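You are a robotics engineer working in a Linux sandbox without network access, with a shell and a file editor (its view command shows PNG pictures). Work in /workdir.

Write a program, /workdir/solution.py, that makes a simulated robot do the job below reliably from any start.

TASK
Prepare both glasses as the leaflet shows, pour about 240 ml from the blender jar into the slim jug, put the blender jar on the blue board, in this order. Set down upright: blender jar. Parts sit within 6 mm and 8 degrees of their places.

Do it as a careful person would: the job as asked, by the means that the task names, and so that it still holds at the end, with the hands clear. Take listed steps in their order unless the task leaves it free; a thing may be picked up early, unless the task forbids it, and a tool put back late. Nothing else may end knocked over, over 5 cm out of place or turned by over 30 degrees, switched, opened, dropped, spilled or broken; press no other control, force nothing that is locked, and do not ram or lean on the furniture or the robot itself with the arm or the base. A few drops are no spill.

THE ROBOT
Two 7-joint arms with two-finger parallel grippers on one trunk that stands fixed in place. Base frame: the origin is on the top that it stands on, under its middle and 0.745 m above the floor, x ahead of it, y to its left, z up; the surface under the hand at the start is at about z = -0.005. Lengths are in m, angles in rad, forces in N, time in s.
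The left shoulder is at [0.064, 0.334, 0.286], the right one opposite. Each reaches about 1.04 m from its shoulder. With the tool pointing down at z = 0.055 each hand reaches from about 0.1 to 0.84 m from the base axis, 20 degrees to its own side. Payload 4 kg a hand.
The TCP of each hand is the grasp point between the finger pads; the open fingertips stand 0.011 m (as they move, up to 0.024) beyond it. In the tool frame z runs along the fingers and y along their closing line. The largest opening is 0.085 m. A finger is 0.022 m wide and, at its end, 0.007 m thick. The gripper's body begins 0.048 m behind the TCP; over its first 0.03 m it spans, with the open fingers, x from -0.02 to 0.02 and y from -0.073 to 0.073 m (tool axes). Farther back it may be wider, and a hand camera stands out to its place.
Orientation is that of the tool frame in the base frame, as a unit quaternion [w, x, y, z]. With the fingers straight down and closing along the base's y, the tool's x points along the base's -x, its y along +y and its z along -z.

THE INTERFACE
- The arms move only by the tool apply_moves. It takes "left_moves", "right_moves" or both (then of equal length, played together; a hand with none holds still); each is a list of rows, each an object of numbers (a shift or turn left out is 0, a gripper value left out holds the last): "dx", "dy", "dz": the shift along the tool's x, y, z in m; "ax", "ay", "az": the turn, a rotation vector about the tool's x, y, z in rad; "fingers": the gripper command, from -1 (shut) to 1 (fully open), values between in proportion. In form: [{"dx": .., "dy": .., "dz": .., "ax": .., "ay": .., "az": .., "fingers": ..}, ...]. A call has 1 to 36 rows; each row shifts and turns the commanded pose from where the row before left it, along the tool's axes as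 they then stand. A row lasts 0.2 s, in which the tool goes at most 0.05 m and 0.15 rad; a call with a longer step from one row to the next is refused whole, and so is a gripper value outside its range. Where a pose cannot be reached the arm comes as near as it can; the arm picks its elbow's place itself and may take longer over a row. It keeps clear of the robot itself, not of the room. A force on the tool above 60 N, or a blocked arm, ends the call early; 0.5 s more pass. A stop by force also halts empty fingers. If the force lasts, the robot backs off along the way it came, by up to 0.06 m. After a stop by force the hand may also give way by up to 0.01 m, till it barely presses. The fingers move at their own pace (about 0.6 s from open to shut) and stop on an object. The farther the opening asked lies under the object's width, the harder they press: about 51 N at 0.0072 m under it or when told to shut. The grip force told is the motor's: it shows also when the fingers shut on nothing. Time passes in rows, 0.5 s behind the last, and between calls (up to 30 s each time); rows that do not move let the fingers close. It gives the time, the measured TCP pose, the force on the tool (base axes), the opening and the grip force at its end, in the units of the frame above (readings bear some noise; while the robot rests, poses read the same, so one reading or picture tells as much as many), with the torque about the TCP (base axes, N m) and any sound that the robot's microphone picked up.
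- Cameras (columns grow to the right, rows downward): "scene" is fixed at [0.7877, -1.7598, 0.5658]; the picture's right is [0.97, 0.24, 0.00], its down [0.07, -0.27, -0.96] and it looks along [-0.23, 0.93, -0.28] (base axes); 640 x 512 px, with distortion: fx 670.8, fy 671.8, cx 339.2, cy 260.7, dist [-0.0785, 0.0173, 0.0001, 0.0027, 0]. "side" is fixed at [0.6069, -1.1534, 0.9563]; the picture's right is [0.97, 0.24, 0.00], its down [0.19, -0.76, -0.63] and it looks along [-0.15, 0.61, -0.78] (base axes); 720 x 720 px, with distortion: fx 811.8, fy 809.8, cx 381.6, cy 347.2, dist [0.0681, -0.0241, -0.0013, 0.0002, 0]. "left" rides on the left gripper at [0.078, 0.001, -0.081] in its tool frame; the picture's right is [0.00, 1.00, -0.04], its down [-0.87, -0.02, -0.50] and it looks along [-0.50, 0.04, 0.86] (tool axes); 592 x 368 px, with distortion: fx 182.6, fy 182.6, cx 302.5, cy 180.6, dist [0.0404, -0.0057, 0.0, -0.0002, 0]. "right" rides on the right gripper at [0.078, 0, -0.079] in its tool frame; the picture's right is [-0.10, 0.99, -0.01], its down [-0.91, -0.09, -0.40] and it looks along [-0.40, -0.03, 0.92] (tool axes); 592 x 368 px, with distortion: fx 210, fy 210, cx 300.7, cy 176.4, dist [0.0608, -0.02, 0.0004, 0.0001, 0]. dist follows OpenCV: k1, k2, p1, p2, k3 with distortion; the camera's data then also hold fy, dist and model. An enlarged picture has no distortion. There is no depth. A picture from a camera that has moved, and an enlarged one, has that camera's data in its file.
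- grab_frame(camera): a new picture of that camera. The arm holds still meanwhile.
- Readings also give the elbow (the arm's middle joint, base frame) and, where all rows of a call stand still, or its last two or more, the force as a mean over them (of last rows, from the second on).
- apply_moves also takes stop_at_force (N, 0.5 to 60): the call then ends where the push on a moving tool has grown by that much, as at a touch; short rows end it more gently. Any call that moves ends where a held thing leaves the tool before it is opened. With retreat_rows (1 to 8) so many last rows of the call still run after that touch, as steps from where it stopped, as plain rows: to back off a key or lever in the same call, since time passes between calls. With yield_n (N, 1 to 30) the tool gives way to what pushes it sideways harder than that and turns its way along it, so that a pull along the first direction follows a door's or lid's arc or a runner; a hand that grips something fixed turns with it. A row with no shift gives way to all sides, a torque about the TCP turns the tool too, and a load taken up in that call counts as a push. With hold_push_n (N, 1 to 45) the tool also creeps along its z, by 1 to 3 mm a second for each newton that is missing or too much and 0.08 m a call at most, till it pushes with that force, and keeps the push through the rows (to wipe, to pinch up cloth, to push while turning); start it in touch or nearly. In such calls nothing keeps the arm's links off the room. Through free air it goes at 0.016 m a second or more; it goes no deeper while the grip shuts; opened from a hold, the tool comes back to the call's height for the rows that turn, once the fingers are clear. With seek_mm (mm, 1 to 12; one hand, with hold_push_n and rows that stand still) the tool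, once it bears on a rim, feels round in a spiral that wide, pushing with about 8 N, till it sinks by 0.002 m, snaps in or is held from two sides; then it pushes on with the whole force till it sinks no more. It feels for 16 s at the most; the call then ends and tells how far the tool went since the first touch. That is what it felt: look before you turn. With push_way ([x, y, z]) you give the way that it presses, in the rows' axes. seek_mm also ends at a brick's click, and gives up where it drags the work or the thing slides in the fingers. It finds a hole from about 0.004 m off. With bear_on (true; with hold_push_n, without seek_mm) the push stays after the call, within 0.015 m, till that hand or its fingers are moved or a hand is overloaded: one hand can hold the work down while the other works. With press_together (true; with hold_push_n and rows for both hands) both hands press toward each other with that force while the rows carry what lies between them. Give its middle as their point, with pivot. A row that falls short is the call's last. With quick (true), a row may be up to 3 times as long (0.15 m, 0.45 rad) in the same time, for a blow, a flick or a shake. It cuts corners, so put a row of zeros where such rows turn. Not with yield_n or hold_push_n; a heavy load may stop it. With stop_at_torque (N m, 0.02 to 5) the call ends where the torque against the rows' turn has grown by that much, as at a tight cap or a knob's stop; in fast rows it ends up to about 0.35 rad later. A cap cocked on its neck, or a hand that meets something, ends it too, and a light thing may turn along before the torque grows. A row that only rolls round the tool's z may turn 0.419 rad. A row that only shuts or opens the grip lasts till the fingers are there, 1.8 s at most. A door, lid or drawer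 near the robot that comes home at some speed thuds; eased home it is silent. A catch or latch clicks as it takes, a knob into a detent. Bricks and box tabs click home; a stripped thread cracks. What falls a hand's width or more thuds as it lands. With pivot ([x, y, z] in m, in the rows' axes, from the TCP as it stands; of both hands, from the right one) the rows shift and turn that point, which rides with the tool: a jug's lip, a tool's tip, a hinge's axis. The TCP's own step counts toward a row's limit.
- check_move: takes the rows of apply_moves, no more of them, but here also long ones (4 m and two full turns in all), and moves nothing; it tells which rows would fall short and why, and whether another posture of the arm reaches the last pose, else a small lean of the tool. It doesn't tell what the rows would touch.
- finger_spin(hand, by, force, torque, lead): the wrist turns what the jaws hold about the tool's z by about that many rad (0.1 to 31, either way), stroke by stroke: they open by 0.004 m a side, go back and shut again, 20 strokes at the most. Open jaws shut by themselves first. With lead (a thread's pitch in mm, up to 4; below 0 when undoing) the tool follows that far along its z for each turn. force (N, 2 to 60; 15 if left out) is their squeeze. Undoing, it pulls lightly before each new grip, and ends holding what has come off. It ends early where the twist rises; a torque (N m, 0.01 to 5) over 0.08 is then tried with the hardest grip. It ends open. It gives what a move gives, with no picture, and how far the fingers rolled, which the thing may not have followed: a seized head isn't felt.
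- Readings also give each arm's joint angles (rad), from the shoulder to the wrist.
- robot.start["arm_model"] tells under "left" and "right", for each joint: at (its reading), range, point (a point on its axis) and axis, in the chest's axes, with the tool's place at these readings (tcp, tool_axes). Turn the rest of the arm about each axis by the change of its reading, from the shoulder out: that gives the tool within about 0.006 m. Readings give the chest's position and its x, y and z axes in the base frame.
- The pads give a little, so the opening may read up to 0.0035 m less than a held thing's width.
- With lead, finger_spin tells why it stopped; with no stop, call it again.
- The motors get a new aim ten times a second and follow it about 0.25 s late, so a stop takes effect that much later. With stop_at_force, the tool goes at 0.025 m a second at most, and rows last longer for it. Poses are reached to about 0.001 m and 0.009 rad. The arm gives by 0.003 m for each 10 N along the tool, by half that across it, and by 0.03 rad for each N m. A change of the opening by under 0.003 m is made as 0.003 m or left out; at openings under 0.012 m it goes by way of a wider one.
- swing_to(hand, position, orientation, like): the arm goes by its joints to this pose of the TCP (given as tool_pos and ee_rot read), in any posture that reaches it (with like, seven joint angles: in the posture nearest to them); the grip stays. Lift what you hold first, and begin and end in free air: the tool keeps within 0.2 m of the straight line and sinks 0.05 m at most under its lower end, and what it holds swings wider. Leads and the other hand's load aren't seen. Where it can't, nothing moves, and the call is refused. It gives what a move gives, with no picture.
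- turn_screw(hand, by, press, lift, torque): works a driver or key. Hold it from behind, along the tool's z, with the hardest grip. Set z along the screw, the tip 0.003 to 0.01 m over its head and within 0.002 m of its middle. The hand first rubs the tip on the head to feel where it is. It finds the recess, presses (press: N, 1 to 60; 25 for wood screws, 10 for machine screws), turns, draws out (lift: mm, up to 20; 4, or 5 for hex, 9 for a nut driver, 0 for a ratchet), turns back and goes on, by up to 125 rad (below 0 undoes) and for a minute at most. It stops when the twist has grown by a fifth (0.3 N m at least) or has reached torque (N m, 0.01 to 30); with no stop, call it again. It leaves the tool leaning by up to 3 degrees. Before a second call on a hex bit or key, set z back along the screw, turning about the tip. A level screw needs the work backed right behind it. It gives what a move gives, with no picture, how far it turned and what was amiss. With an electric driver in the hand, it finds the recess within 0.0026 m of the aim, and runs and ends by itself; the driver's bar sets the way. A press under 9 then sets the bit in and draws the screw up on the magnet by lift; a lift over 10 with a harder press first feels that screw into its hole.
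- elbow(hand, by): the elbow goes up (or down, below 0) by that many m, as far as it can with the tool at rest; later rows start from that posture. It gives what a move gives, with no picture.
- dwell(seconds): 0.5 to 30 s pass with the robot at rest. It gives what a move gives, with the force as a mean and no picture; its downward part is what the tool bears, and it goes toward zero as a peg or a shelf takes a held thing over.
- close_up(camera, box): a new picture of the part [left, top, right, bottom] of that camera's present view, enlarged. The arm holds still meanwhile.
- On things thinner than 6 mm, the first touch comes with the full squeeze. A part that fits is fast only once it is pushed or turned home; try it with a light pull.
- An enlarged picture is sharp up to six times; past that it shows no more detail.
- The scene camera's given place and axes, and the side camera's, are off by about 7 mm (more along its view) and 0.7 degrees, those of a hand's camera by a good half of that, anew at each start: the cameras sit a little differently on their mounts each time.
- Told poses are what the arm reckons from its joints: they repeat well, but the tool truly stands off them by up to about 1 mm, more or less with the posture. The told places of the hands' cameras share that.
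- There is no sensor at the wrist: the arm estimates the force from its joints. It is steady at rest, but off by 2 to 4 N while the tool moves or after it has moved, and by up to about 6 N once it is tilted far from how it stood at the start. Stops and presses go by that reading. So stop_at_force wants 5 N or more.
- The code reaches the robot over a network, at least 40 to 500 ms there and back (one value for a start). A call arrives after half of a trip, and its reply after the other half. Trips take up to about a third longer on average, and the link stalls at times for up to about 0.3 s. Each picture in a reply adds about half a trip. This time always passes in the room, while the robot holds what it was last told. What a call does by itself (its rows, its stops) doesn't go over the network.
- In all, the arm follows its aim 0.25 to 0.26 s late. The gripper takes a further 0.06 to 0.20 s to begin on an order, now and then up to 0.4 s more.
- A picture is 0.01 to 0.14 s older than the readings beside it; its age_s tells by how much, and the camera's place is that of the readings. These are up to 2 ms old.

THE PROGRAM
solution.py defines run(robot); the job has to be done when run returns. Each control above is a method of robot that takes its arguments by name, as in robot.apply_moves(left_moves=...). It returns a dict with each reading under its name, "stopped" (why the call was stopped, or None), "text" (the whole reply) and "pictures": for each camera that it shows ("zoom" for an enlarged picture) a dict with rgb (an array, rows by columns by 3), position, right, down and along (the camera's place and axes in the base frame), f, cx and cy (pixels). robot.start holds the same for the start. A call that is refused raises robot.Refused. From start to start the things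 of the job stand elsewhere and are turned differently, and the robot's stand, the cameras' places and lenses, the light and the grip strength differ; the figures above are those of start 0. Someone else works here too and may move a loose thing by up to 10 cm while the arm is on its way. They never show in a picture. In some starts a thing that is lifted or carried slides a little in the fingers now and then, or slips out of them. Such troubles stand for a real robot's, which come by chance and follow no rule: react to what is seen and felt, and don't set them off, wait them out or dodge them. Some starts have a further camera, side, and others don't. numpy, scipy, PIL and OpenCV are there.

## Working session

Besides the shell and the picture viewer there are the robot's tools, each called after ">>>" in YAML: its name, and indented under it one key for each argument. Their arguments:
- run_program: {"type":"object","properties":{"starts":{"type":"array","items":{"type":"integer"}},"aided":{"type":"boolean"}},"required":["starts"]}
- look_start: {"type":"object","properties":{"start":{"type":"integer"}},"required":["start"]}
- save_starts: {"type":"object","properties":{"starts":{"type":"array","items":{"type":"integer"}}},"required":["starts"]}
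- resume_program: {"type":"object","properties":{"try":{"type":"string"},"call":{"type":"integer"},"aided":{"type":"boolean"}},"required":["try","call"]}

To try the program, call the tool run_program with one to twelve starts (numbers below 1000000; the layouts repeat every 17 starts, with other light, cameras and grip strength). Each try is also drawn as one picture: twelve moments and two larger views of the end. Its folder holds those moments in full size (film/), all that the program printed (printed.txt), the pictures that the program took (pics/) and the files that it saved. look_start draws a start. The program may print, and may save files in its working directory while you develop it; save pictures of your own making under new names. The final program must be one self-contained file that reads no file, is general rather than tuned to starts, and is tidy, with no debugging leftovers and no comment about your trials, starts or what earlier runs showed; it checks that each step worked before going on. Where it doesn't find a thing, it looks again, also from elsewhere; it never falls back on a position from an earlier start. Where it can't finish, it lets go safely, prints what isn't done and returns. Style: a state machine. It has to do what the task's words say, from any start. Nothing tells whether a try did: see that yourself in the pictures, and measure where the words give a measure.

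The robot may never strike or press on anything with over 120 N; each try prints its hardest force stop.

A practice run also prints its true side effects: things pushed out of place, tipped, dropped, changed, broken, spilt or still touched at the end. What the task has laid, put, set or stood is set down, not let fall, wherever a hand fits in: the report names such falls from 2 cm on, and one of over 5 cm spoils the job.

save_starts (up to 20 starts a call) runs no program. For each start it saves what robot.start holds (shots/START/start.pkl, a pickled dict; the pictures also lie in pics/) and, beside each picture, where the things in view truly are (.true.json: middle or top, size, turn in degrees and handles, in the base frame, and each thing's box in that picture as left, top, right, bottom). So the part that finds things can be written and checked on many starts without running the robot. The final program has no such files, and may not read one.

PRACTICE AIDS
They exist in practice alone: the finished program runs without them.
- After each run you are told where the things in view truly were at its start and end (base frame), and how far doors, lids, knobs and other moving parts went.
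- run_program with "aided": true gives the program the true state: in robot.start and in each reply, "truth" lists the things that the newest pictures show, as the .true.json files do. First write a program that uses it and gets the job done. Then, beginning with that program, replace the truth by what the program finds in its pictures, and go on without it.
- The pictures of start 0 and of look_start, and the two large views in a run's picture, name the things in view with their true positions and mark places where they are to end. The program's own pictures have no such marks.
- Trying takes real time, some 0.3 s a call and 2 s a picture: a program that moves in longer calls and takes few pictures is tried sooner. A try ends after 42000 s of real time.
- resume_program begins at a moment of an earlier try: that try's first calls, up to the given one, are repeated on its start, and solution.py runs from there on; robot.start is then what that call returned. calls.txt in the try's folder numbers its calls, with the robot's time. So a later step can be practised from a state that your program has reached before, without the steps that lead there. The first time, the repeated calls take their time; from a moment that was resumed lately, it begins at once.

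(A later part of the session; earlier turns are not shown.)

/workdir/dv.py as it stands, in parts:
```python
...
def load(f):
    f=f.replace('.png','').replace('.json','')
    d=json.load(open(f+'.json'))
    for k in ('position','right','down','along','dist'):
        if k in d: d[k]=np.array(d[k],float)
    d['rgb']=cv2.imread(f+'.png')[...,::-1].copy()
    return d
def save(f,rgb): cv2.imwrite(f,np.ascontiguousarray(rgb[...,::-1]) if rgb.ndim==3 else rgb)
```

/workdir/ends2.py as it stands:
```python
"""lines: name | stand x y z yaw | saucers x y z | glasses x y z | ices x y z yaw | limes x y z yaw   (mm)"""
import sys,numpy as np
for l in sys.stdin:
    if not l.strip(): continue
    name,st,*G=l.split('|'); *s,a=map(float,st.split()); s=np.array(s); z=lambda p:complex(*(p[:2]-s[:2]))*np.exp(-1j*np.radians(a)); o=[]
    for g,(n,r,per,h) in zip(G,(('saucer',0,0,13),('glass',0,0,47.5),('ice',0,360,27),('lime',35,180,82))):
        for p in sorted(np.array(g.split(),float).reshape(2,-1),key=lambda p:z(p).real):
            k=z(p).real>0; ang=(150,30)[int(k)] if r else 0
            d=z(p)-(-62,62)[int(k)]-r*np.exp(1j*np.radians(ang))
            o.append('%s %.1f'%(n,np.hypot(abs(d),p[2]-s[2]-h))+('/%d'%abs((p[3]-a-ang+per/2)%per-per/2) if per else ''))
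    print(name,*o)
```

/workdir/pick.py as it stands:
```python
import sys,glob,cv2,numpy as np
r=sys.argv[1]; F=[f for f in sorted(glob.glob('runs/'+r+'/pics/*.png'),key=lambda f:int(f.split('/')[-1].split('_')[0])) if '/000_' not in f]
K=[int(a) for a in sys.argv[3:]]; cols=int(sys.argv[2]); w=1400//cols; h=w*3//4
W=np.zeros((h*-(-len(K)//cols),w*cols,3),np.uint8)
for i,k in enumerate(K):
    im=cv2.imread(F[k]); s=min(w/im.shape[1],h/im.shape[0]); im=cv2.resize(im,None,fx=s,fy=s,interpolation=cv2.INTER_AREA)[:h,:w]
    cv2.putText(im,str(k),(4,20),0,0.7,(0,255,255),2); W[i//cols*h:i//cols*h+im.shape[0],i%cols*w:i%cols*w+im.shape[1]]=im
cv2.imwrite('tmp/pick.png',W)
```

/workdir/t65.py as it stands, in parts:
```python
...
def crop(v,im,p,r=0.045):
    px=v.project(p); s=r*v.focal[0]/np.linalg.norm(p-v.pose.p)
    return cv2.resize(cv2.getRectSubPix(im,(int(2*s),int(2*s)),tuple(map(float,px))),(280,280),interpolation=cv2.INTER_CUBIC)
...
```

>>> run_program:
  starts: [236075,89719,978944,683142,992684,143784,889056,315487,750074,972578]

```text
start 236075: the program ran to its end; ended at 807 s after 318 calls; force stops 0; side effects: none; picture: runs/059_start236075/film.png
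truly, at the start (base frame, m): teak glass stand middle [0.44, -0.56, 0.015], turned -61.0 degrees; steel glass saucer middle [0.286, -0.611, 0.016], turned -9.0 degrees; juice glass middle [0.38, -0.378, 0.047], turned 97.0 degrees; big ice cube middle [0.392, -0.737, 0.026], turned 23.0 degrees; lime wheel middle [0.231, -0.367, 0.042], turned -143.0 degrees; steel glass saucer middle [0.188, -0.472, 0.016], turned 40.0 degrees; juice glass middle [0.482, -0.778, 0.047], turned 178.0 degrees; big ice cube middle [0.323, -0.757, 0.026], turned 56.0 degrees; lime wheel middle [0.281, -0.33, 0.042], turned -143.0 degrees; blender jar middle [0.641, -0.684, 0.064], turned -21.0 degrees; slim jug middle [0.566, -0.558, 0.075], turned -63.0 degrees; blue board middle [0.418, -0.589, 0.001], turned -53.0 degrees; basket middle [0.45, 0.039, 0.01], turned 128.0 degrees; napkin middle [0.286, -0.093, 0.01], its own corners [[0.298, -0.147, -0.004], [0.21, -0.097, 0.019], [0.229, -0.1, 0.009], [0.379, -0.103, -0.004]], 29% lying open
truly, at the end (base frame, m): teak glass stand middle [0.44, -0.56, 0.015], turned -61.0 degrees; steel glass saucer middle [0.471, -0.615, 0.028], turned -32.0 degrees; juice glass middle [0.41, -0.506, 0.062], turned 59.0 degrees; big ice cube middle [0.47, -0.615, 0.042], turned -61.0 degrees; lime wheel middle [0.411, -0.471, 0.097], turned 89.0 degrees; steel glass saucer middle [0.41, -0.507, 0.028], turned 2.0 degrees; juice glass middle [0.471, -0.614, 0.062], turned -149.0 degrees; big ice cube middle [0.41, -0.506, 0.042], turned -57.0 degrees; lime wheel middle [0.5, -0.632, 0.097], turned 150.0 degrees; blender jar middle [0.604, -0.702, 0.064], turned -140.0 degrees; slim jug middle [0.566, -0.558, 0.075], turned -63.0 degrees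; blue board middle [0.418, -0.589, 0.001], turned -53.0 degrees; oval ice dish middle [0.357, -0.75, 0.013], turned -167.0 degrees; small steel cup middle [0.256, -0.348, 0.027], turned -53.0 degrees; juice leaflet middle [0.681, -0.375, 0.128], turned -51.0 degrees; coffee filter leaflet middle [0.276, 0.393, 0.128], turned -52.0 degrees
truly, parts that move: yellow sweet box right front ear turns from 90 (shut) to 0 (open) degrees: -0 at the start, -0 to -0 on the way, -0 at the end; yellow sweet box inner wall turns from 90 (shut) to 0 (open) degrees: 0 at the start, 0 to 0 on the way, 0 at the end
place: stopped in row 6 (right hand): the held thing left the tool; the commanded pose is now the measured one
Done; the jug holds about 238 ml.

start 89719: the program ran to its end; ended at 814 s after 304 calls; force stops 0; side effects: none; picture: runs/059_start89719/film.png
truly, at the start (base frame, m): teak glass stand middle [0.462, -0.615, 0.018], turned -40.0 degrees; steel glass saucer middle [0.292, -0.64, 0.019], turned -112.0 degrees; juice glass middle [0.412, -0.42, 0.049], turned -83.0 degrees; big ice cube middle [0.395, -0.731, 0.029], turned -160.0 degrees; lime wheel middle [0.25, -0.402, 0.045], turned -140.0 degrees; steel glass saucer middle [0.211, -0.545, 0.019], turned -30.0 degrees; juice glass middle [0.573, -0.795, 0.049], turned -66.0 degrees; big ice cube middle [0.386, -0.792, 0.029], turned 95.0 degrees; lime wheel middle [0.297, -0.362, 0.045], turned -140.0 degrees; blender jar middle [0.674, -0.711, 0.067], turned -22.0 degrees; slim jug middle [0.581, -0.565, 0.078], turned -90.0 degrees; blue board middle [0.449, -0.613, 0.004], turned -50.0 degrees; basket middle [0.445, 0.029, 0.013], turned 130.0 degrees
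truly, at the end (base frame, m): teak glass stand middle [0.463, -0.614, 0.018], turned -40.0 degrees; steel glass saucer middle [0.511, -0.653, 0.031], turned -102.0 degrees; juice glass middle [0.417, -0.574, 0.065], turned -118.0 degrees; big ice cube middle [0.415, -0.575, 0.045], turned -41.0 degrees; lime wheel middle [0.405, -0.542, 0.1], turned 107.0 degrees; steel glass saucer middle [0.415, -0.575, 0.031], turned -35.0 degrees; juice glass middle [0.51, -0.654, 0.065], turned -26.0 degrees; big ice cube middle [0.512, -0.655, 0.045], turned -38.0 degrees; lime wheel middle [0.544, -0.662, 0.1], turned -10.0 degrees; blender jar middle [0.397, -0.409, 0.067], turned 80.0 degrees; slim jug middle [0.581, -0.565, 0.078], turned -90.0 degrees; blue board middle [0.449, -0.613, 0.004], turned -50.0 degrees; oval ice dish middle [0.397, -0.768, 0.016], turned -90.0 degrees; small steel cup middle [0.274, -0.382, 0.03], turned -50.0 degrees; juice leaflet middle [0.65, -0.365, 0.131], turned -49.0 degrees; coffee filter leaflet middle [0.261, 0.378, 0.131], turned -50.0 degrees
truly, parts that move: yellow sweet box right front ear turns from 90 (shut) to 0 (open) degrees: -0 at the start, -0 to -0 on the way, -0 at the end; yellow sweet box inner wall turns from 90 (shut) to 0 (open) degrees: 0 at the start, 0 to 0 on the way, 0 at the end
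Done; the jug holds about 243 ml.

start 978944: the program ran to its end; ended at 722 s after 276 calls; force stops 0; side effects: none; picture: runs/059_start978944/film.png
truly, at the start (base frame, m): teak glass stand middle [0.479, -0.588, 0.018], turned -46.0 degrees; steel glass saucer middle [0.317, -0.626, 0.019], turned -61.0 degrees; juice glass middle [0.397, -0.388, 0.049], turned 89.0 degrees; big ice cube middle [0.384, -0.744, 0.029], turned -103.0 degrees; lime wheel middle [0.251, -0.405, 0.044], turned -136.0 degrees; steel glass saucer middle [0.214, -0.534, 0.019], turned -78.0 degrees; juice glass middle [0.579, -0.806, 0.049], turned 140.0 degrees; big ice cube middle [0.437, -0.753, 0.029], turned -28.0 degrees; lime wheel middle [0.294, -0.363, 0.044], turned -136.0 degrees; blender jar middle [0.692, -0.683, 0.066], turned -109.0 degrees; slim jug middle [0.61, -0.545, 0.078], turned -176.0 degrees; blue board middle [0.464, -0.602, 0.004], turned -46.0 degrees
truly, at the end (base frame, m): teak glass stand middle [0.479, -0.588, 0.018], turned -46.0 degrees; steel glass saucer middle [0.522, -0.632, 0.031], turned -75.0 degrees; juice glass middle [0.436, -0.544, 0.065], turned 58.0 degrees; big ice cube middle [0.437, -0.545, 0.045], turned -46.0 degrees; lime wheel middle [0.428, -0.509, 0.1], turned 104.0 degrees; steel glass saucer middle [0.436, -0.544, 0.031], turned -93.0 degrees; juice glass middle [0.523, -0.633, 0.065], turned -145.0 degrees; big ice cube middle [0.521, -0.633, 0.045], turned -47.0 degrees; lime wheel middle [0.557, -0.642, 0.1], turned -16.0 degrees; blender jar middle [0.642, -0.707, 0.066], turned -140.0 degrees; slim jug middle [0.61, -0.545, 0.078], turned -176.0 degrees; blue board middle [0.464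, -0.602, 0.004], turned -46.0 degrees; oval ice dish middle [0.414, -0.742, 0.016], turned -13.0 degrees; small steel cup middle [0.273, -0.384, 0.029], turned -46.0 degrees; juice leaflet middle [0.689, -0.38, 0.13], turned -47.0 degrees
truly, parts that move: yellow sweet box right front ear turns from 90 (shut) to 0 (open) degrees: -0 at the start, -0 to -0 on the way, -0 at the end; yellow sweet box inner wall turns from 90 (shut) to 0 (open) degrees: 0 at the start, 0 to 0 on the way, 0 at the end
Done; the jug holds about 244 ml.

start 683142: the program ran to its end; ended at 586 s after 228 calls; force stops 0; side effects: none; picture: runs/059_start683142/film.png
truly, at the start (base frame, m): teak glass stand middle [0.441, -0.569, 0.017], turned -57.0 degrees; steel glass saucer middle [0.298, -0.586, 0.018], turned -122.0 degrees; juice glass middle [0.382, -0.35, 0.048], turned 58.0 degrees; big ice cube middle [0.38, -0.732, 0.028], turned -107.0 degrees; lime wheel middle [0.231, -0.349, 0.044], turned -141.0 degrees; steel glass saucer middle [0.217, -0.464, 0.018], turned 75.0 degrees; juice glass middle [0.531, -0.746, 0.048], turned 65.0 degrees; big ice cube middle [0.341, -0.694, 0.028], turned 166.0 degrees; lime wheel middle [0.28, -0.309, 0.044], turned -141.0 degrees; blender jar middle [0.666, -0.669, 0.066], turned -132.0 degrees; slim jug middle [0.559, -0.518, 0.077], turned -96.0 degrees; blue board middle [0.427, -0.564, 0.003], turned -51.0 degrees; basket middle [0.434, 0.079, 0.012], turned 129.0 degrees; napkin middle [0.271, -0.055, 0.012], its own corners [[0.284, -0.108, -0.002], [0.195, -0.06, 0.02], [0.214, -0.062, 0.011], [0.364, -0.064, -0.002]], 29% lying open; juice leaflet middle [0.625, -0.312, 0.13], turned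 -48.0 degrees; small steel cup middle [0.256, -0.329, 0.029], turned -51.0 degrees
truly, at the end (base frame, m): teak glass stand middle [0.441, -0.569, 0.017], turned -57.0 degrees; steel glass saucer middle [0.476, -0.622, 0.03], turned -98.0 degrees; juice glass middle [0.408, -0.515, 0.064], turned 37.0 degrees; big ice cube middle [0.476, -0.624, 0.044], turned -59.0 degrees; lime wheel middle [0.407, -0.48, 0.099], turned 92.0 degrees; steel glass saucer middle [0.407, -0.517, 0.03], turned 53.0 degrees; juice glass middle [0.476, -0.622, 0.064], turned 74.0 degrees; big ice cube middle [0.409, -0.517, 0.044], turned -57.0 degrees; lime wheel middle [0.507, -0.638, 0.099], turned 153.0 degrees; blender jar middle [0.407, -0.363, 0.066], turned 100.0 degrees; slim jug middle [0.559, -0.518, 0.077], turned -96.0 degrees; blue board middle [0.427, -0.564, 0.003], turned -51.0 degrees; oval ice dish middle [0.364, -0.708, 0.015], turned 149.0 degrees; small steel cup middle [0.256, -0.329, 0.029], turned -51.0 degrees; juice leaflet middle [0.625, -0.312, 0.13], turned -48.0 degrees; basket middle [0.434, 0.079, 0.012], turned 129.0 degrees
truly, parts that move: yellow sweet box right front ear turns from 90 (shut) to 0 (open) degrees: -0 at the start, -0 to -0 on the way, -0 at the end; yellow sweet box inner wall turns from 90 (shut) to 0 (open) degrees: 0 at the start, 0 to 0 on the way, 0 at the end
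Done; the jug holds about 235 ml.

start 992684: the program ran to its end; ended at 585 s after 238 calls; force stops 0; side effects: none; picture: runs/059_start992684/film.png
truly, at the start (base frame, m): teak glass stand middle [0.468, -0.56, 0.012], turned -47.0 degrees; steel glass saucer middle [0.298, -0.598, 0.013], turned -128.0 degrees; juice glass middle [0.376, -0.407, 0.044], turned -34.0 degrees; big ice cube middle [0.381, -0.746, 0.023], turned -157.0 degrees; lime wheel middle [0.245, -0.372, 0.04], turned -137.0 degrees; steel glass saucer middle [0.231, -0.475, 0.013], turned 38.0 degrees; juice glass middle [0.559, -0.75, 0.044], turned -48.0 degrees; big ice cube middle [0.423, -0.712, 0.023], turned -170.0 degrees; lime wheel middle [0.287, -0.333, 0.04], turned -137.0 degrees; blender jar middle [0.676, -0.655, 0.061], turned -174.0 degrees; slim jug middle [0.588, -0.512, 0.072], turned -172.0 degrees; blue board middle [0.454, -0.574, -0.002], turned -47.0 degrees
truly, at the end (base frame, m): teak glass stand middle [0.468, -0.56, 0.012], turned -47.0 degrees; steel glass saucer middle [0.511, -0.604, 0.025], turned -157.0 degrees; juice glass middle [0.426, -0.513, 0.06], turned -34.0 degrees; big ice cube middle [0.425, -0.514, 0.039], turned -48.0 degrees; lime wheel middle [0.419, -0.479, 0.094], turned 103.0 degrees; steel glass saucer middle [0.426, -0.515, 0.025], turned 38.0 degrees; juice glass middle [0.511, -0.604, 0.06], turned -3.0 degrees; big ice cube middle [0.51, -0.604, 0.039], turned -46.0 degrees; lime wheel middle [0.544, -0.614, 0.094], turned 163.0 degrees; blender jar middle [0.647, -0.664, 0.061], turned -140.0 degrees; slim jug middle [0.588, -0.512, 0.072], turned -172.0 degrees; blue board middle [0.454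, -0.574, -0.002], turned -47.0 degrees; oval ice dish middle [0.412, -0.731, 0.01], turned 19.0 degrees; small steel cup middle [0.266, -0.352, 0.024], turned -47.0 degrees; juice leaflet middle [0.617, -0.267, 0.125], turned -43.0 degrees
truly, parts that move: yellow sweet box right front ear turns from 90 (shut) to 0 (open) degrees: -0 at the start, -0 to -0 on the way, -0 at the end; yellow sweet box inner wall turns from 90 (shut) to 0 (open) degrees: 0 at the start, 0 to 0 on the way, 0 at the end
Done; the jug holds about 237 ml.

start 143784: the program ran to its end; ended at 728 s after 297 calls; force stops 0; side effects: none; picture: runs/059_start143784/film.png
truly, at the start (base frame, m): teak glass stand middle [0.499, -0.56, 0.01], turned -44.0 degrees; steel glass saucer middle [0.359, -0.611, 0.011], turned 178.0 degrees; juice glass middle [0.439, -0.374, 0.041], turned 61.0 degrees; big ice cube middle [0.471, -0.744, 0.021], turned -142.0 degrees; lime wheel middle [0.283, -0.373, 0.038], turned -135.0 degrees; steel glass saucer middle [0.244, -0.484, 0.011], turned -127.0 degrees; juice glass middle [0.595, -0.735, 0.041], turned -144.0 degrees; big ice cube middle [0.418, -0.698, 0.021], turned -54.0 degrees; lime wheel middle [0.323, -0.334, 0.038], turned -135.0 degrees; blender jar middle [0.731, -0.633, 0.059], turned 41.0 degrees; slim jug middle [0.638, -0.518, 0.07], turned 137.0 degrees; blue board middle [0.496, -0.57, -0.004], turned -45.0 degrees; small steel cup middle [0.303, -0.353, 0.022], turned -45.0 degrees
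truly, at the end (base frame, m): teak glass stand middle [0.499, -0.56, 0.01], turned -44.0 degrees; steel glass saucer middle [0.543, -0.603, 0.023], turned -165.0 degrees; juice glass middle [0.455, -0.517, 0.057], turned 47.0 degrees; big ice cube middle [0.545, -0.604, 0.037], turned -45.0 degrees; lime wheel middle [0.445, -0.483, 0.092], turned 106.0 degrees; steel glass saucer middle [0.454, -0.517, 0.023], turned -139.0 degrees; juice glass middle [0.544, -0.603, 0.057], turned -99.0 degrees; big ice cube middle [0.456, -0.516, 0.037], turned -44.0 degrees; lime wheel middle [0.578, -0.611, 0.092], turned -14.0 degrees; blender jar middle [0.44, -0.354, 0.059], turned 100.0 degrees; slim jug middle [0.593, -0.503, 0.07], turned 137.0 degrees; blue board middle [0.496, -0.57, -0.004], turned -45.0 degrees; oval ice dish middle [0.449, -0.717, 0.008], turned 139.0 degrees; small steel cup middle [0.303, -0.353, 0.022], turned -45.0 degrees; juice leaflet middle [0.663, -0.28, 0.123], turned -48.0 degrees
truly, parts that move: yellow sweet box right front ear turns from 90 (shut) to 0 (open) degrees: -0 at the start, -0 to -0 on the way, -0 at the end; yellow sweet box inner wall turns from 90 (shut) to 0 (open) degrees: 0 at the start, 0 to 0 on the way, 0 at the end
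Done; the jug holds about 236 ml.

start 889056: the program ran to its end; ended at 612 s after 259 calls; force stops 0; side effects: none; picture: runs/059_start889056/film.png
truly, at the start (base frame, m): teak glass stand middle [0.552, -0.551, 0.015], turned -53.0 degrees; steel glass saucer middle [0.376, -0.58, 0.015], turned -125.0 degrees; juice glass middle [0.455, -0.348, 0.046], turned 89.0 degrees; big ice cube middle [0.525, -0.689, 0.026], turned -38.0 degrees; lime wheel middle [0.304, -0.37, 0.041], turned -134.0 degrees; steel glass saucer middle [0.278, -0.493, 0.015], turned -175.0 degrees; juice glass middle [0.638, -0.733, 0.046], turned 103.0 degrees; big ice cube middle [0.507, -0.742, 0.026], turned -174.0 degrees; lime wheel middle [0.343, -0.329, 0.041], turned -134.0 degrees; blender jar middle [0.773, -0.621, 0.063], turned -172.0 degrees; slim jug middle [0.647, -0.489, 0.074], turned 158.0 degrees; blue board middle [0.523, -0.561, 0.001], turned -44.0 degrees; napkin middle [0.304, -0.076, 0.009], its own corners [[0.323, -0.128, -0.005], [0.229, -0.091, 0.018], [0.248, -0.09, 0.008], [0.397, -0.073, -0.005]], 29% lying open; basket middle [0.448, 0.078, 0.01], turned 136.0 degrees; juice leaflet middle [0.695, -0.263, 0.127], turned -51.0 degrees
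truly, at the end (base frame, m): teak glass stand middle [0.552, -0.552, 0.015], turned -53.0 degrees; steel glass saucer middle [0.589, -0.602, 0.027], turned -165.0 degrees; juice glass middle [0.515, -0.502, 0.062], turned 49.0 degrees; big ice cube middle [0.515, -0.503, 0.041], turned -53.0 degrees; lime wheel middle [0.511, -0.469, 0.097], turned -83.0 degrees; steel glass saucer middle [0.515, -0.503, 0.027], turned 161.0 degrees; juice glass middle [0.589, -0.601, 0.062], turned 168.0 degrees; big ice cube middle [0.587, -0.602, 0.041], turned -56.0 degrees; lime wheel middle [0.62, -0.615, 0.097], turned -23.0 degrees; blender jar middle [0.682, -0.704, 0.063], turned -160.0 degrees; slim jug middle [0.647, -0.489, 0.074], turned 158.0 degrees; blue board middle [0.523, -0.561, 0.001], turned -44.0 degrees; oval ice dish middle [0.51, -0.714, 0.013], turned -96.0 degrees; small steel cup middle [0.323, -0.35, 0.026], turned -44.0 degrees; juice leaflet middle [0.695, -0.263, 0.127], turned -51.0 degrees; coffee filter leaflet middle [0.227, 0.404, 0.127], turned -44.0 degrees
truly, parts that move: yellow sweet box right front ear turns from 90 (shut) to 0 (open) degrees: -0 at the start, -0 to -0 on the way, -0 at the end; yellow sweet box inner wall turns from 90 (shut) to 0 (open) degrees: 0 at the start, 0 to 0 on the way, 0 at the end
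Done; the jug holds about 240 ml.

start 315487: the program ran to its end; ended at 724 s after 272 calls; force stops 0; side effects: none; picture: runs/059_start315487/film.png
truly, at the start (base frame, m): teak glass stand middle [0.483, -0.57, 0.01], turned -54.0 degrees; steel glass saucer middle [0.313, -0.577, 0.011], turned 139.0 degrees; juice glass middle [0.387, -0.373, 0.041], turned -11.0 degrees; big ice cube middle [0.445, -0.728, 0.021], turned 89.0 degrees; lime wheel middle [0.248, -0.37, 0.038], turned -138.0 degrees; steel glass saucer middle [0.212, -0.485, 0.011], turned 163.0 degrees; juice glass middle [0.579, -0.767, 0.041], turned 159.0 degrees; big ice cube middle [0.389, -0.723, 0.021], turned -156.0 degrees; lime wheel middle [0.292, -0.331, 0.038], turned -138.0 degrees; blender jar middle [0.685, -0.66, 0.059], turned 82.0 degrees; slim jug middle [0.59, -0.529, 0.07], turned 148.0 degrees; blue board middle [0.452, -0.577, -0.004], turned -48.0 degrees; basket middle [0.443, 0.07, 0.005], turned 131.0 degrees; napkin middle [0.284, -0.069, 0.005], its own corners [[0.299, -0.122, -0.009], [0.209, -0.076, 0.013], [0.227, -0.078, 0.004], [0.377, -0.075, -0.009]], 29% lying open
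truly, at the end (base frame, m): teak glass stand middle [0.483, -0.57, 0.01], turned -54.0 degrees; steel glass saucer middle [0.52, -0.621, 0.023], turned 104.0 degrees; juice glass middle [0.447, -0.518, 0.057], turned -46.0 degrees; big ice cube middle [0.521, -0.622, 0.037], turned -54.0 degrees; lime wheel middle [0.444, -0.483, 0.092], turned 96.0 degrees; steel glass saucer middle [0.447, -0.52, 0.023], turned 144.0 degrees; juice glass middle [0.521, -0.62, 0.057], turned -147.0 degrees; big ice cube middle [0.446, -0.519, 0.037], turned -54.0 degrees; lime wheel middle [0.553, -0.633, 0.092], turned 157.0 degrees; blender jar middle [0.642, -0.674, 0.059], turned -140.0 degrees; slim jug middle [0.59, -0.529, 0.07], turned 148.0 degrees; blue board middle [0.453, -0.577, -0.004], turned -48.0 degrees; oval ice dish middle [0.417, -0.73, 0.008], turned -175.0 degrees; small steel cup middle [0.27, -0.35, 0.022], turned -48.0 degrees; juice leaflet middle [0.691, -0.344, 0.123], turned -47.0 degrees; coffee filter leaflet middle [0.254, 0.416, 0.123], turned -49.0 degrees
truly, parts that move: yellow sweet box right front ear turns from 90 (shut) to 0 (open) degrees: -0 at the start, -0 to -0 on the way, -0 at the end; yellow sweet box inner wall turns from 90 (shut) to 0 (open) degrees: 0 at the start, 0 to 0 on the way, 0 at the end
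Done; the jug holds about 240 ml.

start 750074: the program ran to its end; ended at 746 s after 302 calls; force stops 0; side effects: none; picture: runs/059_start750074/film.png
truly, at the start (base frame, m): teak glass stand middle [0.495, -0.567, 0.015], turned -46.0 degrees; steel glass saucer middle [0.329, -0.613, 0.016], turned 149.0 degrees; juice glass middle [0.403, -0.371, 0.046], turned -48.0 degrees; big ice cube middle [0.431, -0.733, 0.026], turned 97.0 degrees; lime wheel middle [0.266, -0.385, 0.043], turned -136.0 degrees; steel glass saucer middle [0.242, -0.499, 0.016], turned 26.0 degrees; juice glass middle [0.576, -0.788, 0.046], turned -6.0 degrees; big ice cube middle [0.502, -0.741, 0.026], turned 24.0 degrees; lime wheel middle [0.312, -0.34, 0.043], turned -136.0 degrees; blender jar middle [0.702, -0.66, 0.064], turned 172.0 degrees; slim jug middle [0.622, -0.522, 0.075], turned 143.0 degrees; blue board middle [0.481, -0.581, 0.001], turned -46.0 degrees; basket middle [0.441, 0.072, 0.01], turned 134.0 degrees; napkin middle [0.29, -0.076, 0.01], its own corners [[0.307, -0.128, -0.004], [0.215, -0.087, 0.018], [0.233, -0.087, 0.009], [0.383, -0.077, -0.004]], 29% lying open; juice leaflet middle [0.642, -0.266, 0.128], turned -38.0 degrees; small steel cup middle [0.289, -0.363, 0.027], turned -46.0 degrees
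truly, at the end (base frame, m): teak glass stand middle [0.496, -0.567, 0.015], turned -46.0 degrees; steel glass saucer middle [0.538, -0.612, 0.028], turned 120.0 degrees; juice glass middle [0.451, -0.522, 0.062], turned -79.0 degrees; big ice cube middle [0.451, -0.522, 0.042], turned -47.0 degrees; lime wheel middle [0.442, -0.488, 0.097], turned 104.0 degrees; steel glass saucer middle [0.452, -0.523, 0.028], turned 11.0 degrees; juice glass middle [0.536, -0.61, 0.062], turned 69.0 degrees; big ice cube middle [0.536, -0.611, 0.042], turned -44.0 degrees; lime wheel middle [0.569, -0.62, 0.097], turned -16.0 degrees; blender jar middle [0.658, -0.685, 0.064], turned -140.0 degrees; slim jug middle [0.622, -0.522, 0.075], turned 143.0 degrees; blue board middle [0.481, -0.581, 0.001], turned -46.0 degrees; oval ice dish middle [0.467, -0.735, 0.013], turned -5.0 degrees; small steel cup middle [0.289, -0.363, 0.027], turned -46.0 degrees; juice leaflet middle [0.642, -0.266, 0.128], turned -38.0 degrees; coffee filter leaflet middle [0.235, 0.408, 0.128], turned -46.0 degrees
truly, parts that move: yellow sweet box right front ear turns from 90 (shut) to 0 (open) degrees: -0 at the start, -0 to -0 on the way, -0 at the end; yellow sweet box inner wall turns from 90 (shut) to 0 (open) degrees: 0 at the start, 0 to 0 on the way, 0 at the end
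Done; the jug holds about 241 ml.

start 972578: the program ran to its end; ended at 710 s after 286 calls; force stops 0; side effects: none; picture: runs/059_start972578/film.png
truly, at the start (base frame, m): teak glass stand middle [0.461, -0.58, 0.016], turned -54.0 degrees; steel glass saucer middle [0.319, -0.628, 0.017], turned 149.0 degrees; juice glass middle [0.381, -0.38, 0.047], turned 123.0 degrees; big ice cube middle [0.388, -0.738, 0.027], turned 9.0 degrees; lime wheel middle [0.234, -0.393, 0.046], turned -138.0 degrees; steel glass saucer middle [0.183, -0.52, 0.017], turned 50.0 degrees; juice glass middle [0.534, -0.771, 0.047], turned 29.0 degrees; big ice cube middle [0.44, -0.744, 0.027], turned 71.0 degrees; lime wheel middle [0.277, -0.355, 0.046], turned -138.0 degrees; blender jar middle [0.67, -0.703, 0.064], turned -48.0 degrees; slim jug middle [0.571, -0.537, 0.076], turned 148.0 degrees; blue board middle [0.436, -0.601, 0.002], turned -48.0 degrees; napkin middle [0.259, -0.1, 0.01], its own corners [[0.274, -0.152, -0.004], [0.183, -0.108, 0.019], [0.202, -0.109, 0.01], [0.352, -0.104, -0.004]], 29% lying open; basket middle [0.415, 0.041, 0.011], turned 132.0 degrees
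truly, at the end (base frame, m): teak glass stand middle [0.461, -0.58, 0.016], turned -54.0 degrees; steel glass saucer middle [0.497, -0.631, 0.029], turned 113.0 degrees; juice glass middle [0.424, -0.531, 0.063], turned 103.0 degrees; big ice cube middle [0.424, -0.532, 0.043], turned -53.0 degrees; lime wheel middle [0.42, -0.496, 0.098], turned 96.0 degrees; steel glass saucer middle [0.424, -0.531, 0.029], turned 15.0 degrees; juice glass middle [0.499, -0.631, 0.063], turned 39.0 degrees; big ice cube middle [0.498, -0.633, 0.043], turned -55.0 degrees; lime wheel middle [0.53, -0.646, 0.098], turned 156.0 degrees; blender jar middle [0.627, -0.699, 0.064], turned -140.0 degrees; slim jug middle [0.571, -0.537, 0.076], turned 148.0 degrees; blue board middle [0.436, -0.601, 0.002], turned -49.0 degrees; oval ice dish middle [0.414, -0.736, 0.014], turned -20.0 degrees; small steel cup middle [0.255, -0.374, 0.029], turned -49.0 degrees; juice leaflet middle [0.642, -0.347, 0.128], turned -53.0 degrees; coffee filter leaflet middle [0.223, 0.385, 0.128], turned -48.0 degrees
truly, parts that move: yellow sweet box right front ear turns from 90 (shut) to 0 (open) degrees: -0 at the start, -0 to -0 on the way, -0 at the end; yellow sweet box inner wall turns from 90 (shut) to 0 (open) degrees: 0 at the start, 0 to 0 on the way, 0 at the end; yellow sweet box wall top turns from 90 (shut) to 0 (open) degrees: -0 at the start, -0 to -0 on the way, -0 at the end
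Done; the jug holds about 241 ml.
```

```bash
cd /workdir && cmp solution.py tmp/final_059.py && cmp solution.py runs/059_start972578/solution.py && echo "final build in place"; python ends2.py <<'E'
236075|440 -560 15 -61|471 -615 28 410 -507 28|410 -506 62 471 -614 62|470 -615 42 -61 410 -506 42 -57|411 -471 97 89 500 -632 97 150
89719|463 -614 18 -40|511 -653 31 415 -575 31|417 -574 65 510 -654 65|415 -575 45 -41 512 -655 45 -38|405 -542 100 107 544 -662 100 -10
978944|479 -588 18 -46|522 -632 31 436 -544 31|436 -544 65 523 -633 65|437 -545 45 -46 521 -633 45 -47|428 -509 100 104 557 -642 100 -16
683142|441 -569 17 -57|476 -622 30 407 -517 30|408 -515 64 476 -622 64|476 -624 44 -59 409 -517 44 -57|407 -480 99 92 507 -638 99 153
992684|468 -560 12 -47|511 -604 25 426 -515 25|426 -513 60 511 -604 60|425 -514 39 -48 510 -604 39 -46|419 -479 94 103 544 -614 94 163
143784|499 -560 10 -44|543 -603 23 454 -517 23|455 -517 57 544 -603 57|545 -604 37 -45 456 -516 37 -44|445 -483 92 106 578 -611 92 -14
889056|552 -552 15 -53|589 -602 27 515 -503 27|515 -502 62 589 -601 62|515 -503 41 -53 587 -602 41 -56|511 -469 97 -83 620 -615 97 -23
315487|483 -570 10 -54|520 -621 23 447 -520 23|447 -518 57 521 -620 57|521 -622 37 -54 446 -519 37 -54|444 -483 92 96 553 -633 92 157
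750074|496 -567 15 -46|538 -612 28 452 -523 28|451 -522 62 536 -610 62|451 -522 42 -47 536 -611 42 -44|442 -488 97 104 569 -620 97 -16
972578|461 -580 16 -54|497 -631 29 424 -531 29|424 -531 63 499 -631 63|424 -532 43 -53 498 -633 43 -55|420 -496 98 96 530 -646 98 156
E
python - <<'E'
import numpy as np,glob,cv2,json
from PIL import Image, ImageDraw
rows={236075:(604,-702,418,-589,-53),89719:(397,-409,449,-613,-50),978944:(642,-707,464,-602,-46),683142:(407,-363,427,-564,-51),992684:(647,-664,454,-574,-47),143784:(440,-354,496,-570,-45),889056:(682,-704,523,-561,-44),315487:(642,-674,453,-577,-48),750074:(658,-685,481,-581,-46),972578:(627,-699,436,-601,-49)}
W=Image.new('RGB',(450*4,290*3)); m=[]
for i,(k,(x,y,bx,by,a)) in enumerate(rows.items()):
    z=complex(x-bx,y-by)*np.exp(-1j*np.radians(a)); m.append(round(min(350-abs(z.real),185-abs(z.imag))))
    im=Image.open(sorted(glob.glob(f'runs/059_start{k}/film/*.png'))[-1]).convert('RGB'); w,h=im.size
    im=im.crop((int(w*.22),int(h*.42),int(w*.82),int(h*.9))).resize((450,290),Image.LANCZOS); ImageDraw.Draw(im).text((5,5),str(k),fill=(255,0,0)); W.paste(im,(450*(i%4),290*(i//4)))
W.save('tmp/ends059.png'); print('jar middle inside board edge by mm',m)
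for s in (236075,143784):
    F=sorted(glob.glob(f'runs/059_start{s}/pics/*.png'),key=lambda f:int(f.split('/')[-1].split('_')[0])); F=[f for f in F if '/000_' not in f]
    print(s,len(F),[(i,f.split('/')[-1][4]) for i,f in enumerate(F) if i and f[-8:]!=F[i-1][-8:]])
print([(i,[round(v*1e3) for v in json.load(open(F[i][:-3]+'json'))['position']]) for i in range(len(F)-30,len(F)-6) if 'zoom' in F[i]])
E
```

```text
final build in place
236075 saucer 1.2 saucer 1.2 glass 0.6 glass 1.1 ice 0.2/4 ice 0.8/0 lime 0.5/0 lime 0.3/1
89719 saucer 1.0 saucer 1.0 glass 1.6 glass 0.7 ice 1.0/1 ice 1.9/2 lime 1.6/3 lime 2.3/0
978944 saucer 0.6 saucer 0.6 glass 0.8 glass 1.1 ice 1.9/0 ice 1.1/1 lime 0.7/0 lime 1.3/0
683142 saucer 0.2 saucer 1.6 glass 2.2 glass 1.7 ice 1.8/0 ice 3.2/2 lime 2.6/1 lime 1.5/0
992684 saucer 0.4 saucer 1.5 glass 1.8 glass 1.6 ice 1.0/1 ice 1.4/1 lime 1.9/0 lime 1.6/0
143784 saucer 0.4 saucer 0.6 glass 0.8 glass 0.6 ice 1.9/0 ice 1.7/1 lime 0.4/0 lime 0.7/0
889056 saucer 1.2 saucer 1.2 glass 0.8 glass 0.8 ice 1.2/0 ice 2.6/3 lime 1.4/0 lime 1.5/0
315487 saucer 0.5 saucer 1.0 glass 2.0 glass 1.6 ice 1.0/0 ice 2.4/0 lime 2.3/0 lime 2.1/1
750074 saucer 1.1 saucer 1.1 glass 2.0 glass 3.5 ice 2.0/1 ice 3.1/2 lime 2.5/0 lime 3.9/0
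972578 saucer 1.3 saucer 1.0 glass 1.4 glass 1.8 ice 2.2/1 ice 2.9/1 lime 1.3/0 lime 1.7/0
jar middle inside board edge by mm [104, 94, 130, 74, 105, 72, 136, 109, 130, 105]
236075 110 [(1, 'r'), (10, 'z'), (64, 'r'), (72, 'z'), (102, 'r'), (104, 'z')]
143784 108 [(1, 'r'), (10, 'z'), (85, 'r'), (93, 'z'), (100, 'r'), (102, 'z')]
[(78, [542, -604, 292]), (79, [542, -604, 291]), (80, [542, -604, 291]), (81, [712, -646, 293]), (82, [719, -722, 312]), (83, [652, -604, 312]), (84, [651, -533, 292]), (93, [609, -557, 292]), (94, [714, -647, 291]), (95, [771, -601, 255]), (96, [713, -648, 292]), (97, [605, -517, 292]), (98, [688, -588, 292]), (99, [661, -640, 245])]
```

View /workdir/tmp/ends059.png

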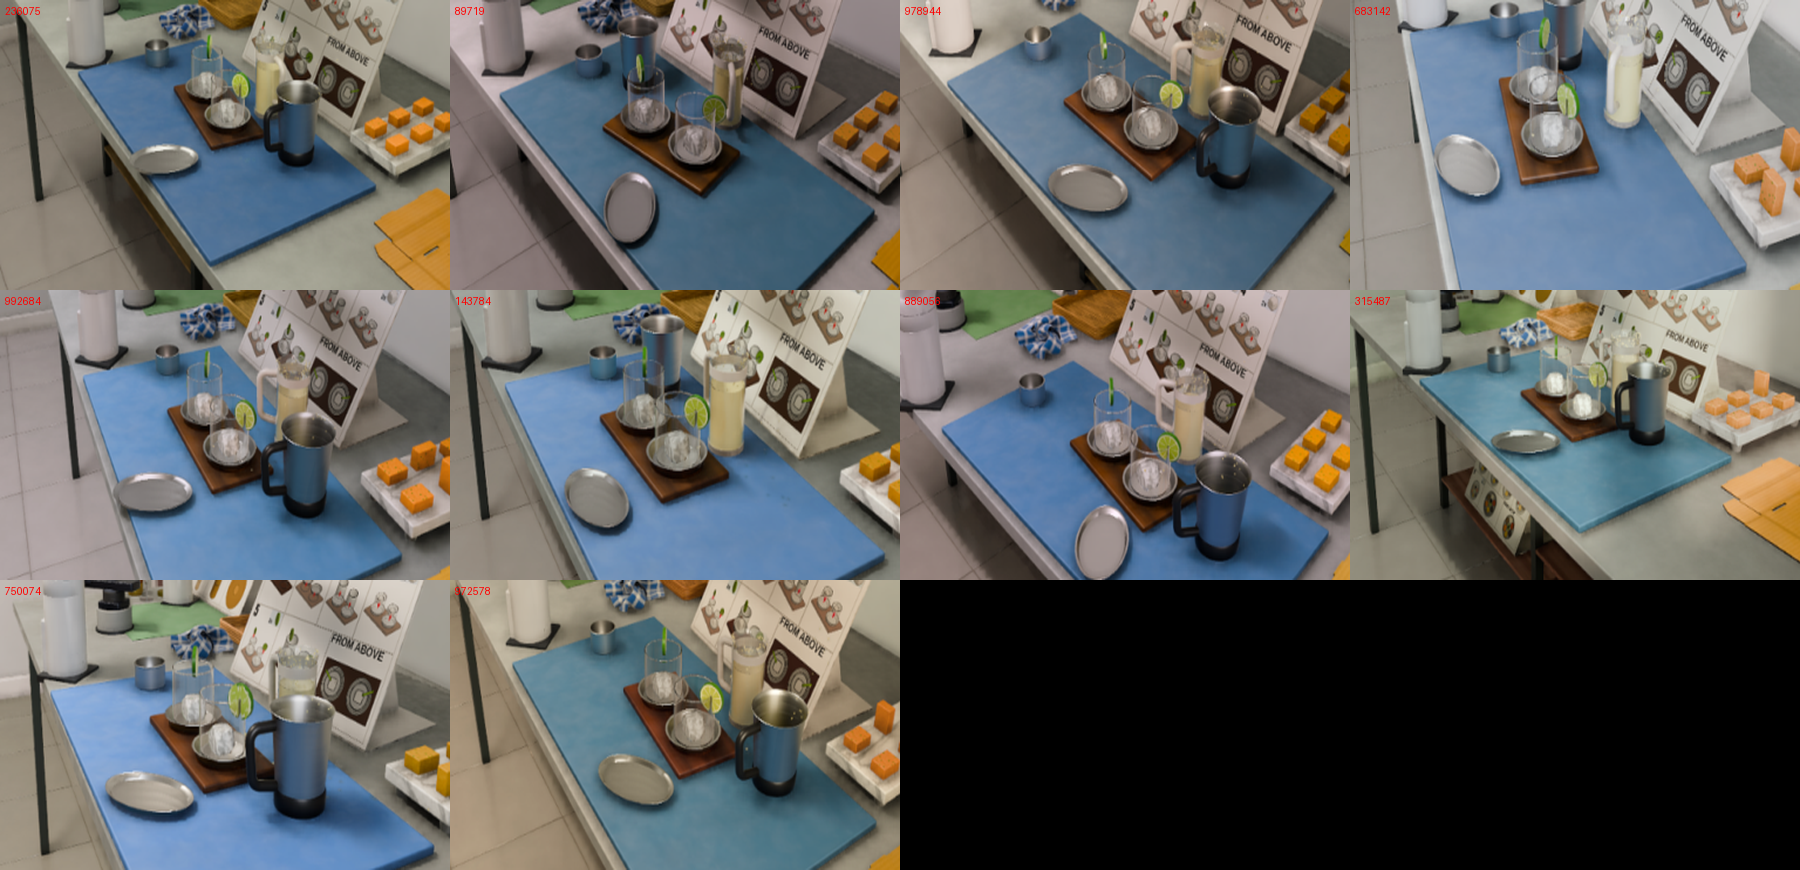

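```bash
cd /workdir && python pick.py 059_start236075 5 62 63 64 74 75 && cp tmp/pick.png tmp/p1.png && python pick.py 059_start143784 5 2 9 84 85 93 && python - <<'E'
import cv2,numpy as np,glob
a,b=cv2.imread('tmp/p1.png'),cv2.imread('tmp/pick.png'); R=[]
for f in sorted(glob.glob('runs/059_start143784/film/*.png'))[1:11]:
    im=cv2.imread(f); h,w=im.shape[:2]; im=cv2.resize(im[int(h*.42):int(h*.8),int(w*.36):int(w*.76)],(280,210),interpolation=cv2.INTER_CUBIC); cv2.putText(im,f.split('/')[-1],(4,18),0,.55,(0,255,255),2); R.append(im)
cv2.imwrite('tmp/pick.png',np.vstack([a,b,np.hstack(R[:5]),np.hstack(R[5:])]))
E
grep -n -i -E "open\(|pickle|truth|imwrite|import os|debug|TODO" solution.py; grep -c "print(" solution.py
```

```text
2
```

View /workdir/tmp/pick.png

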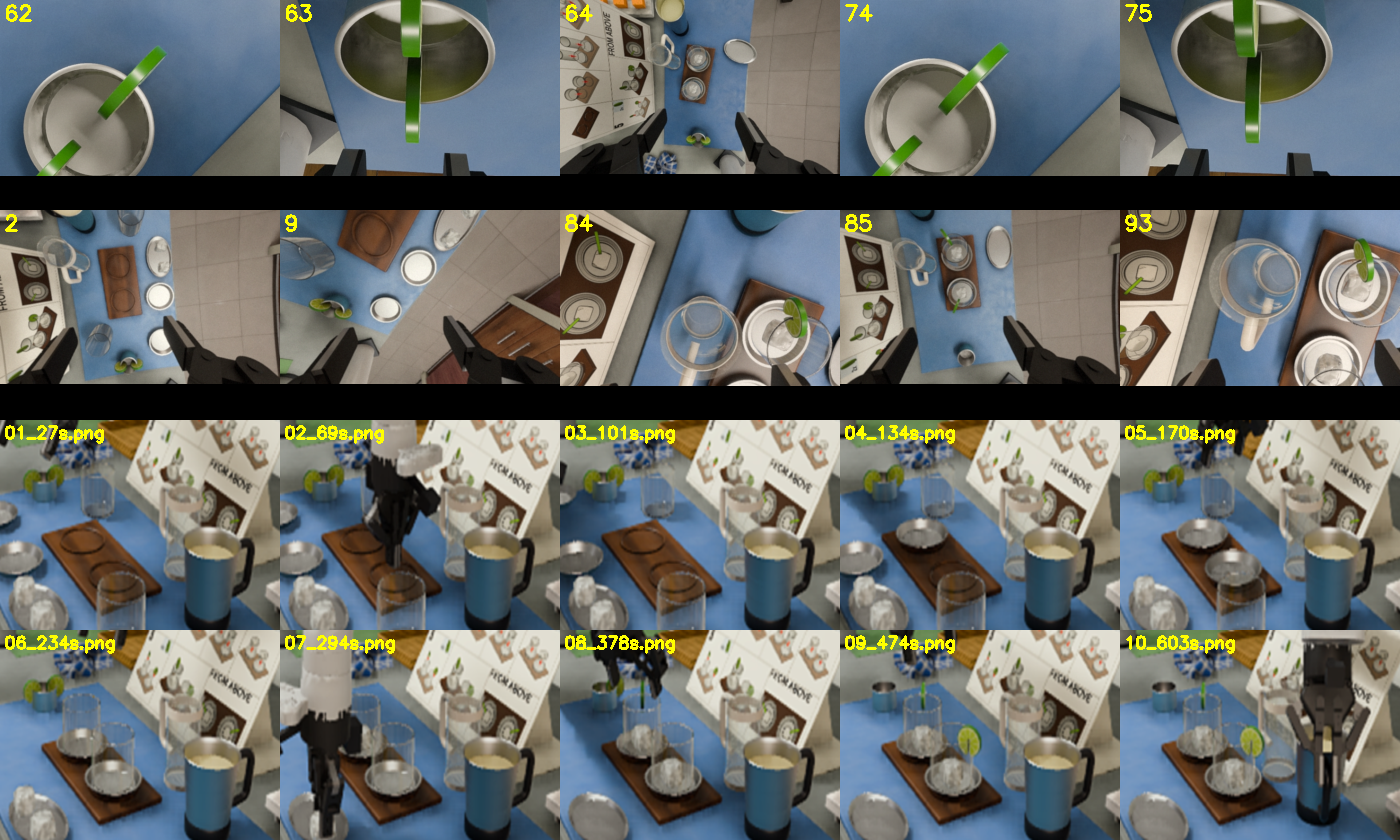

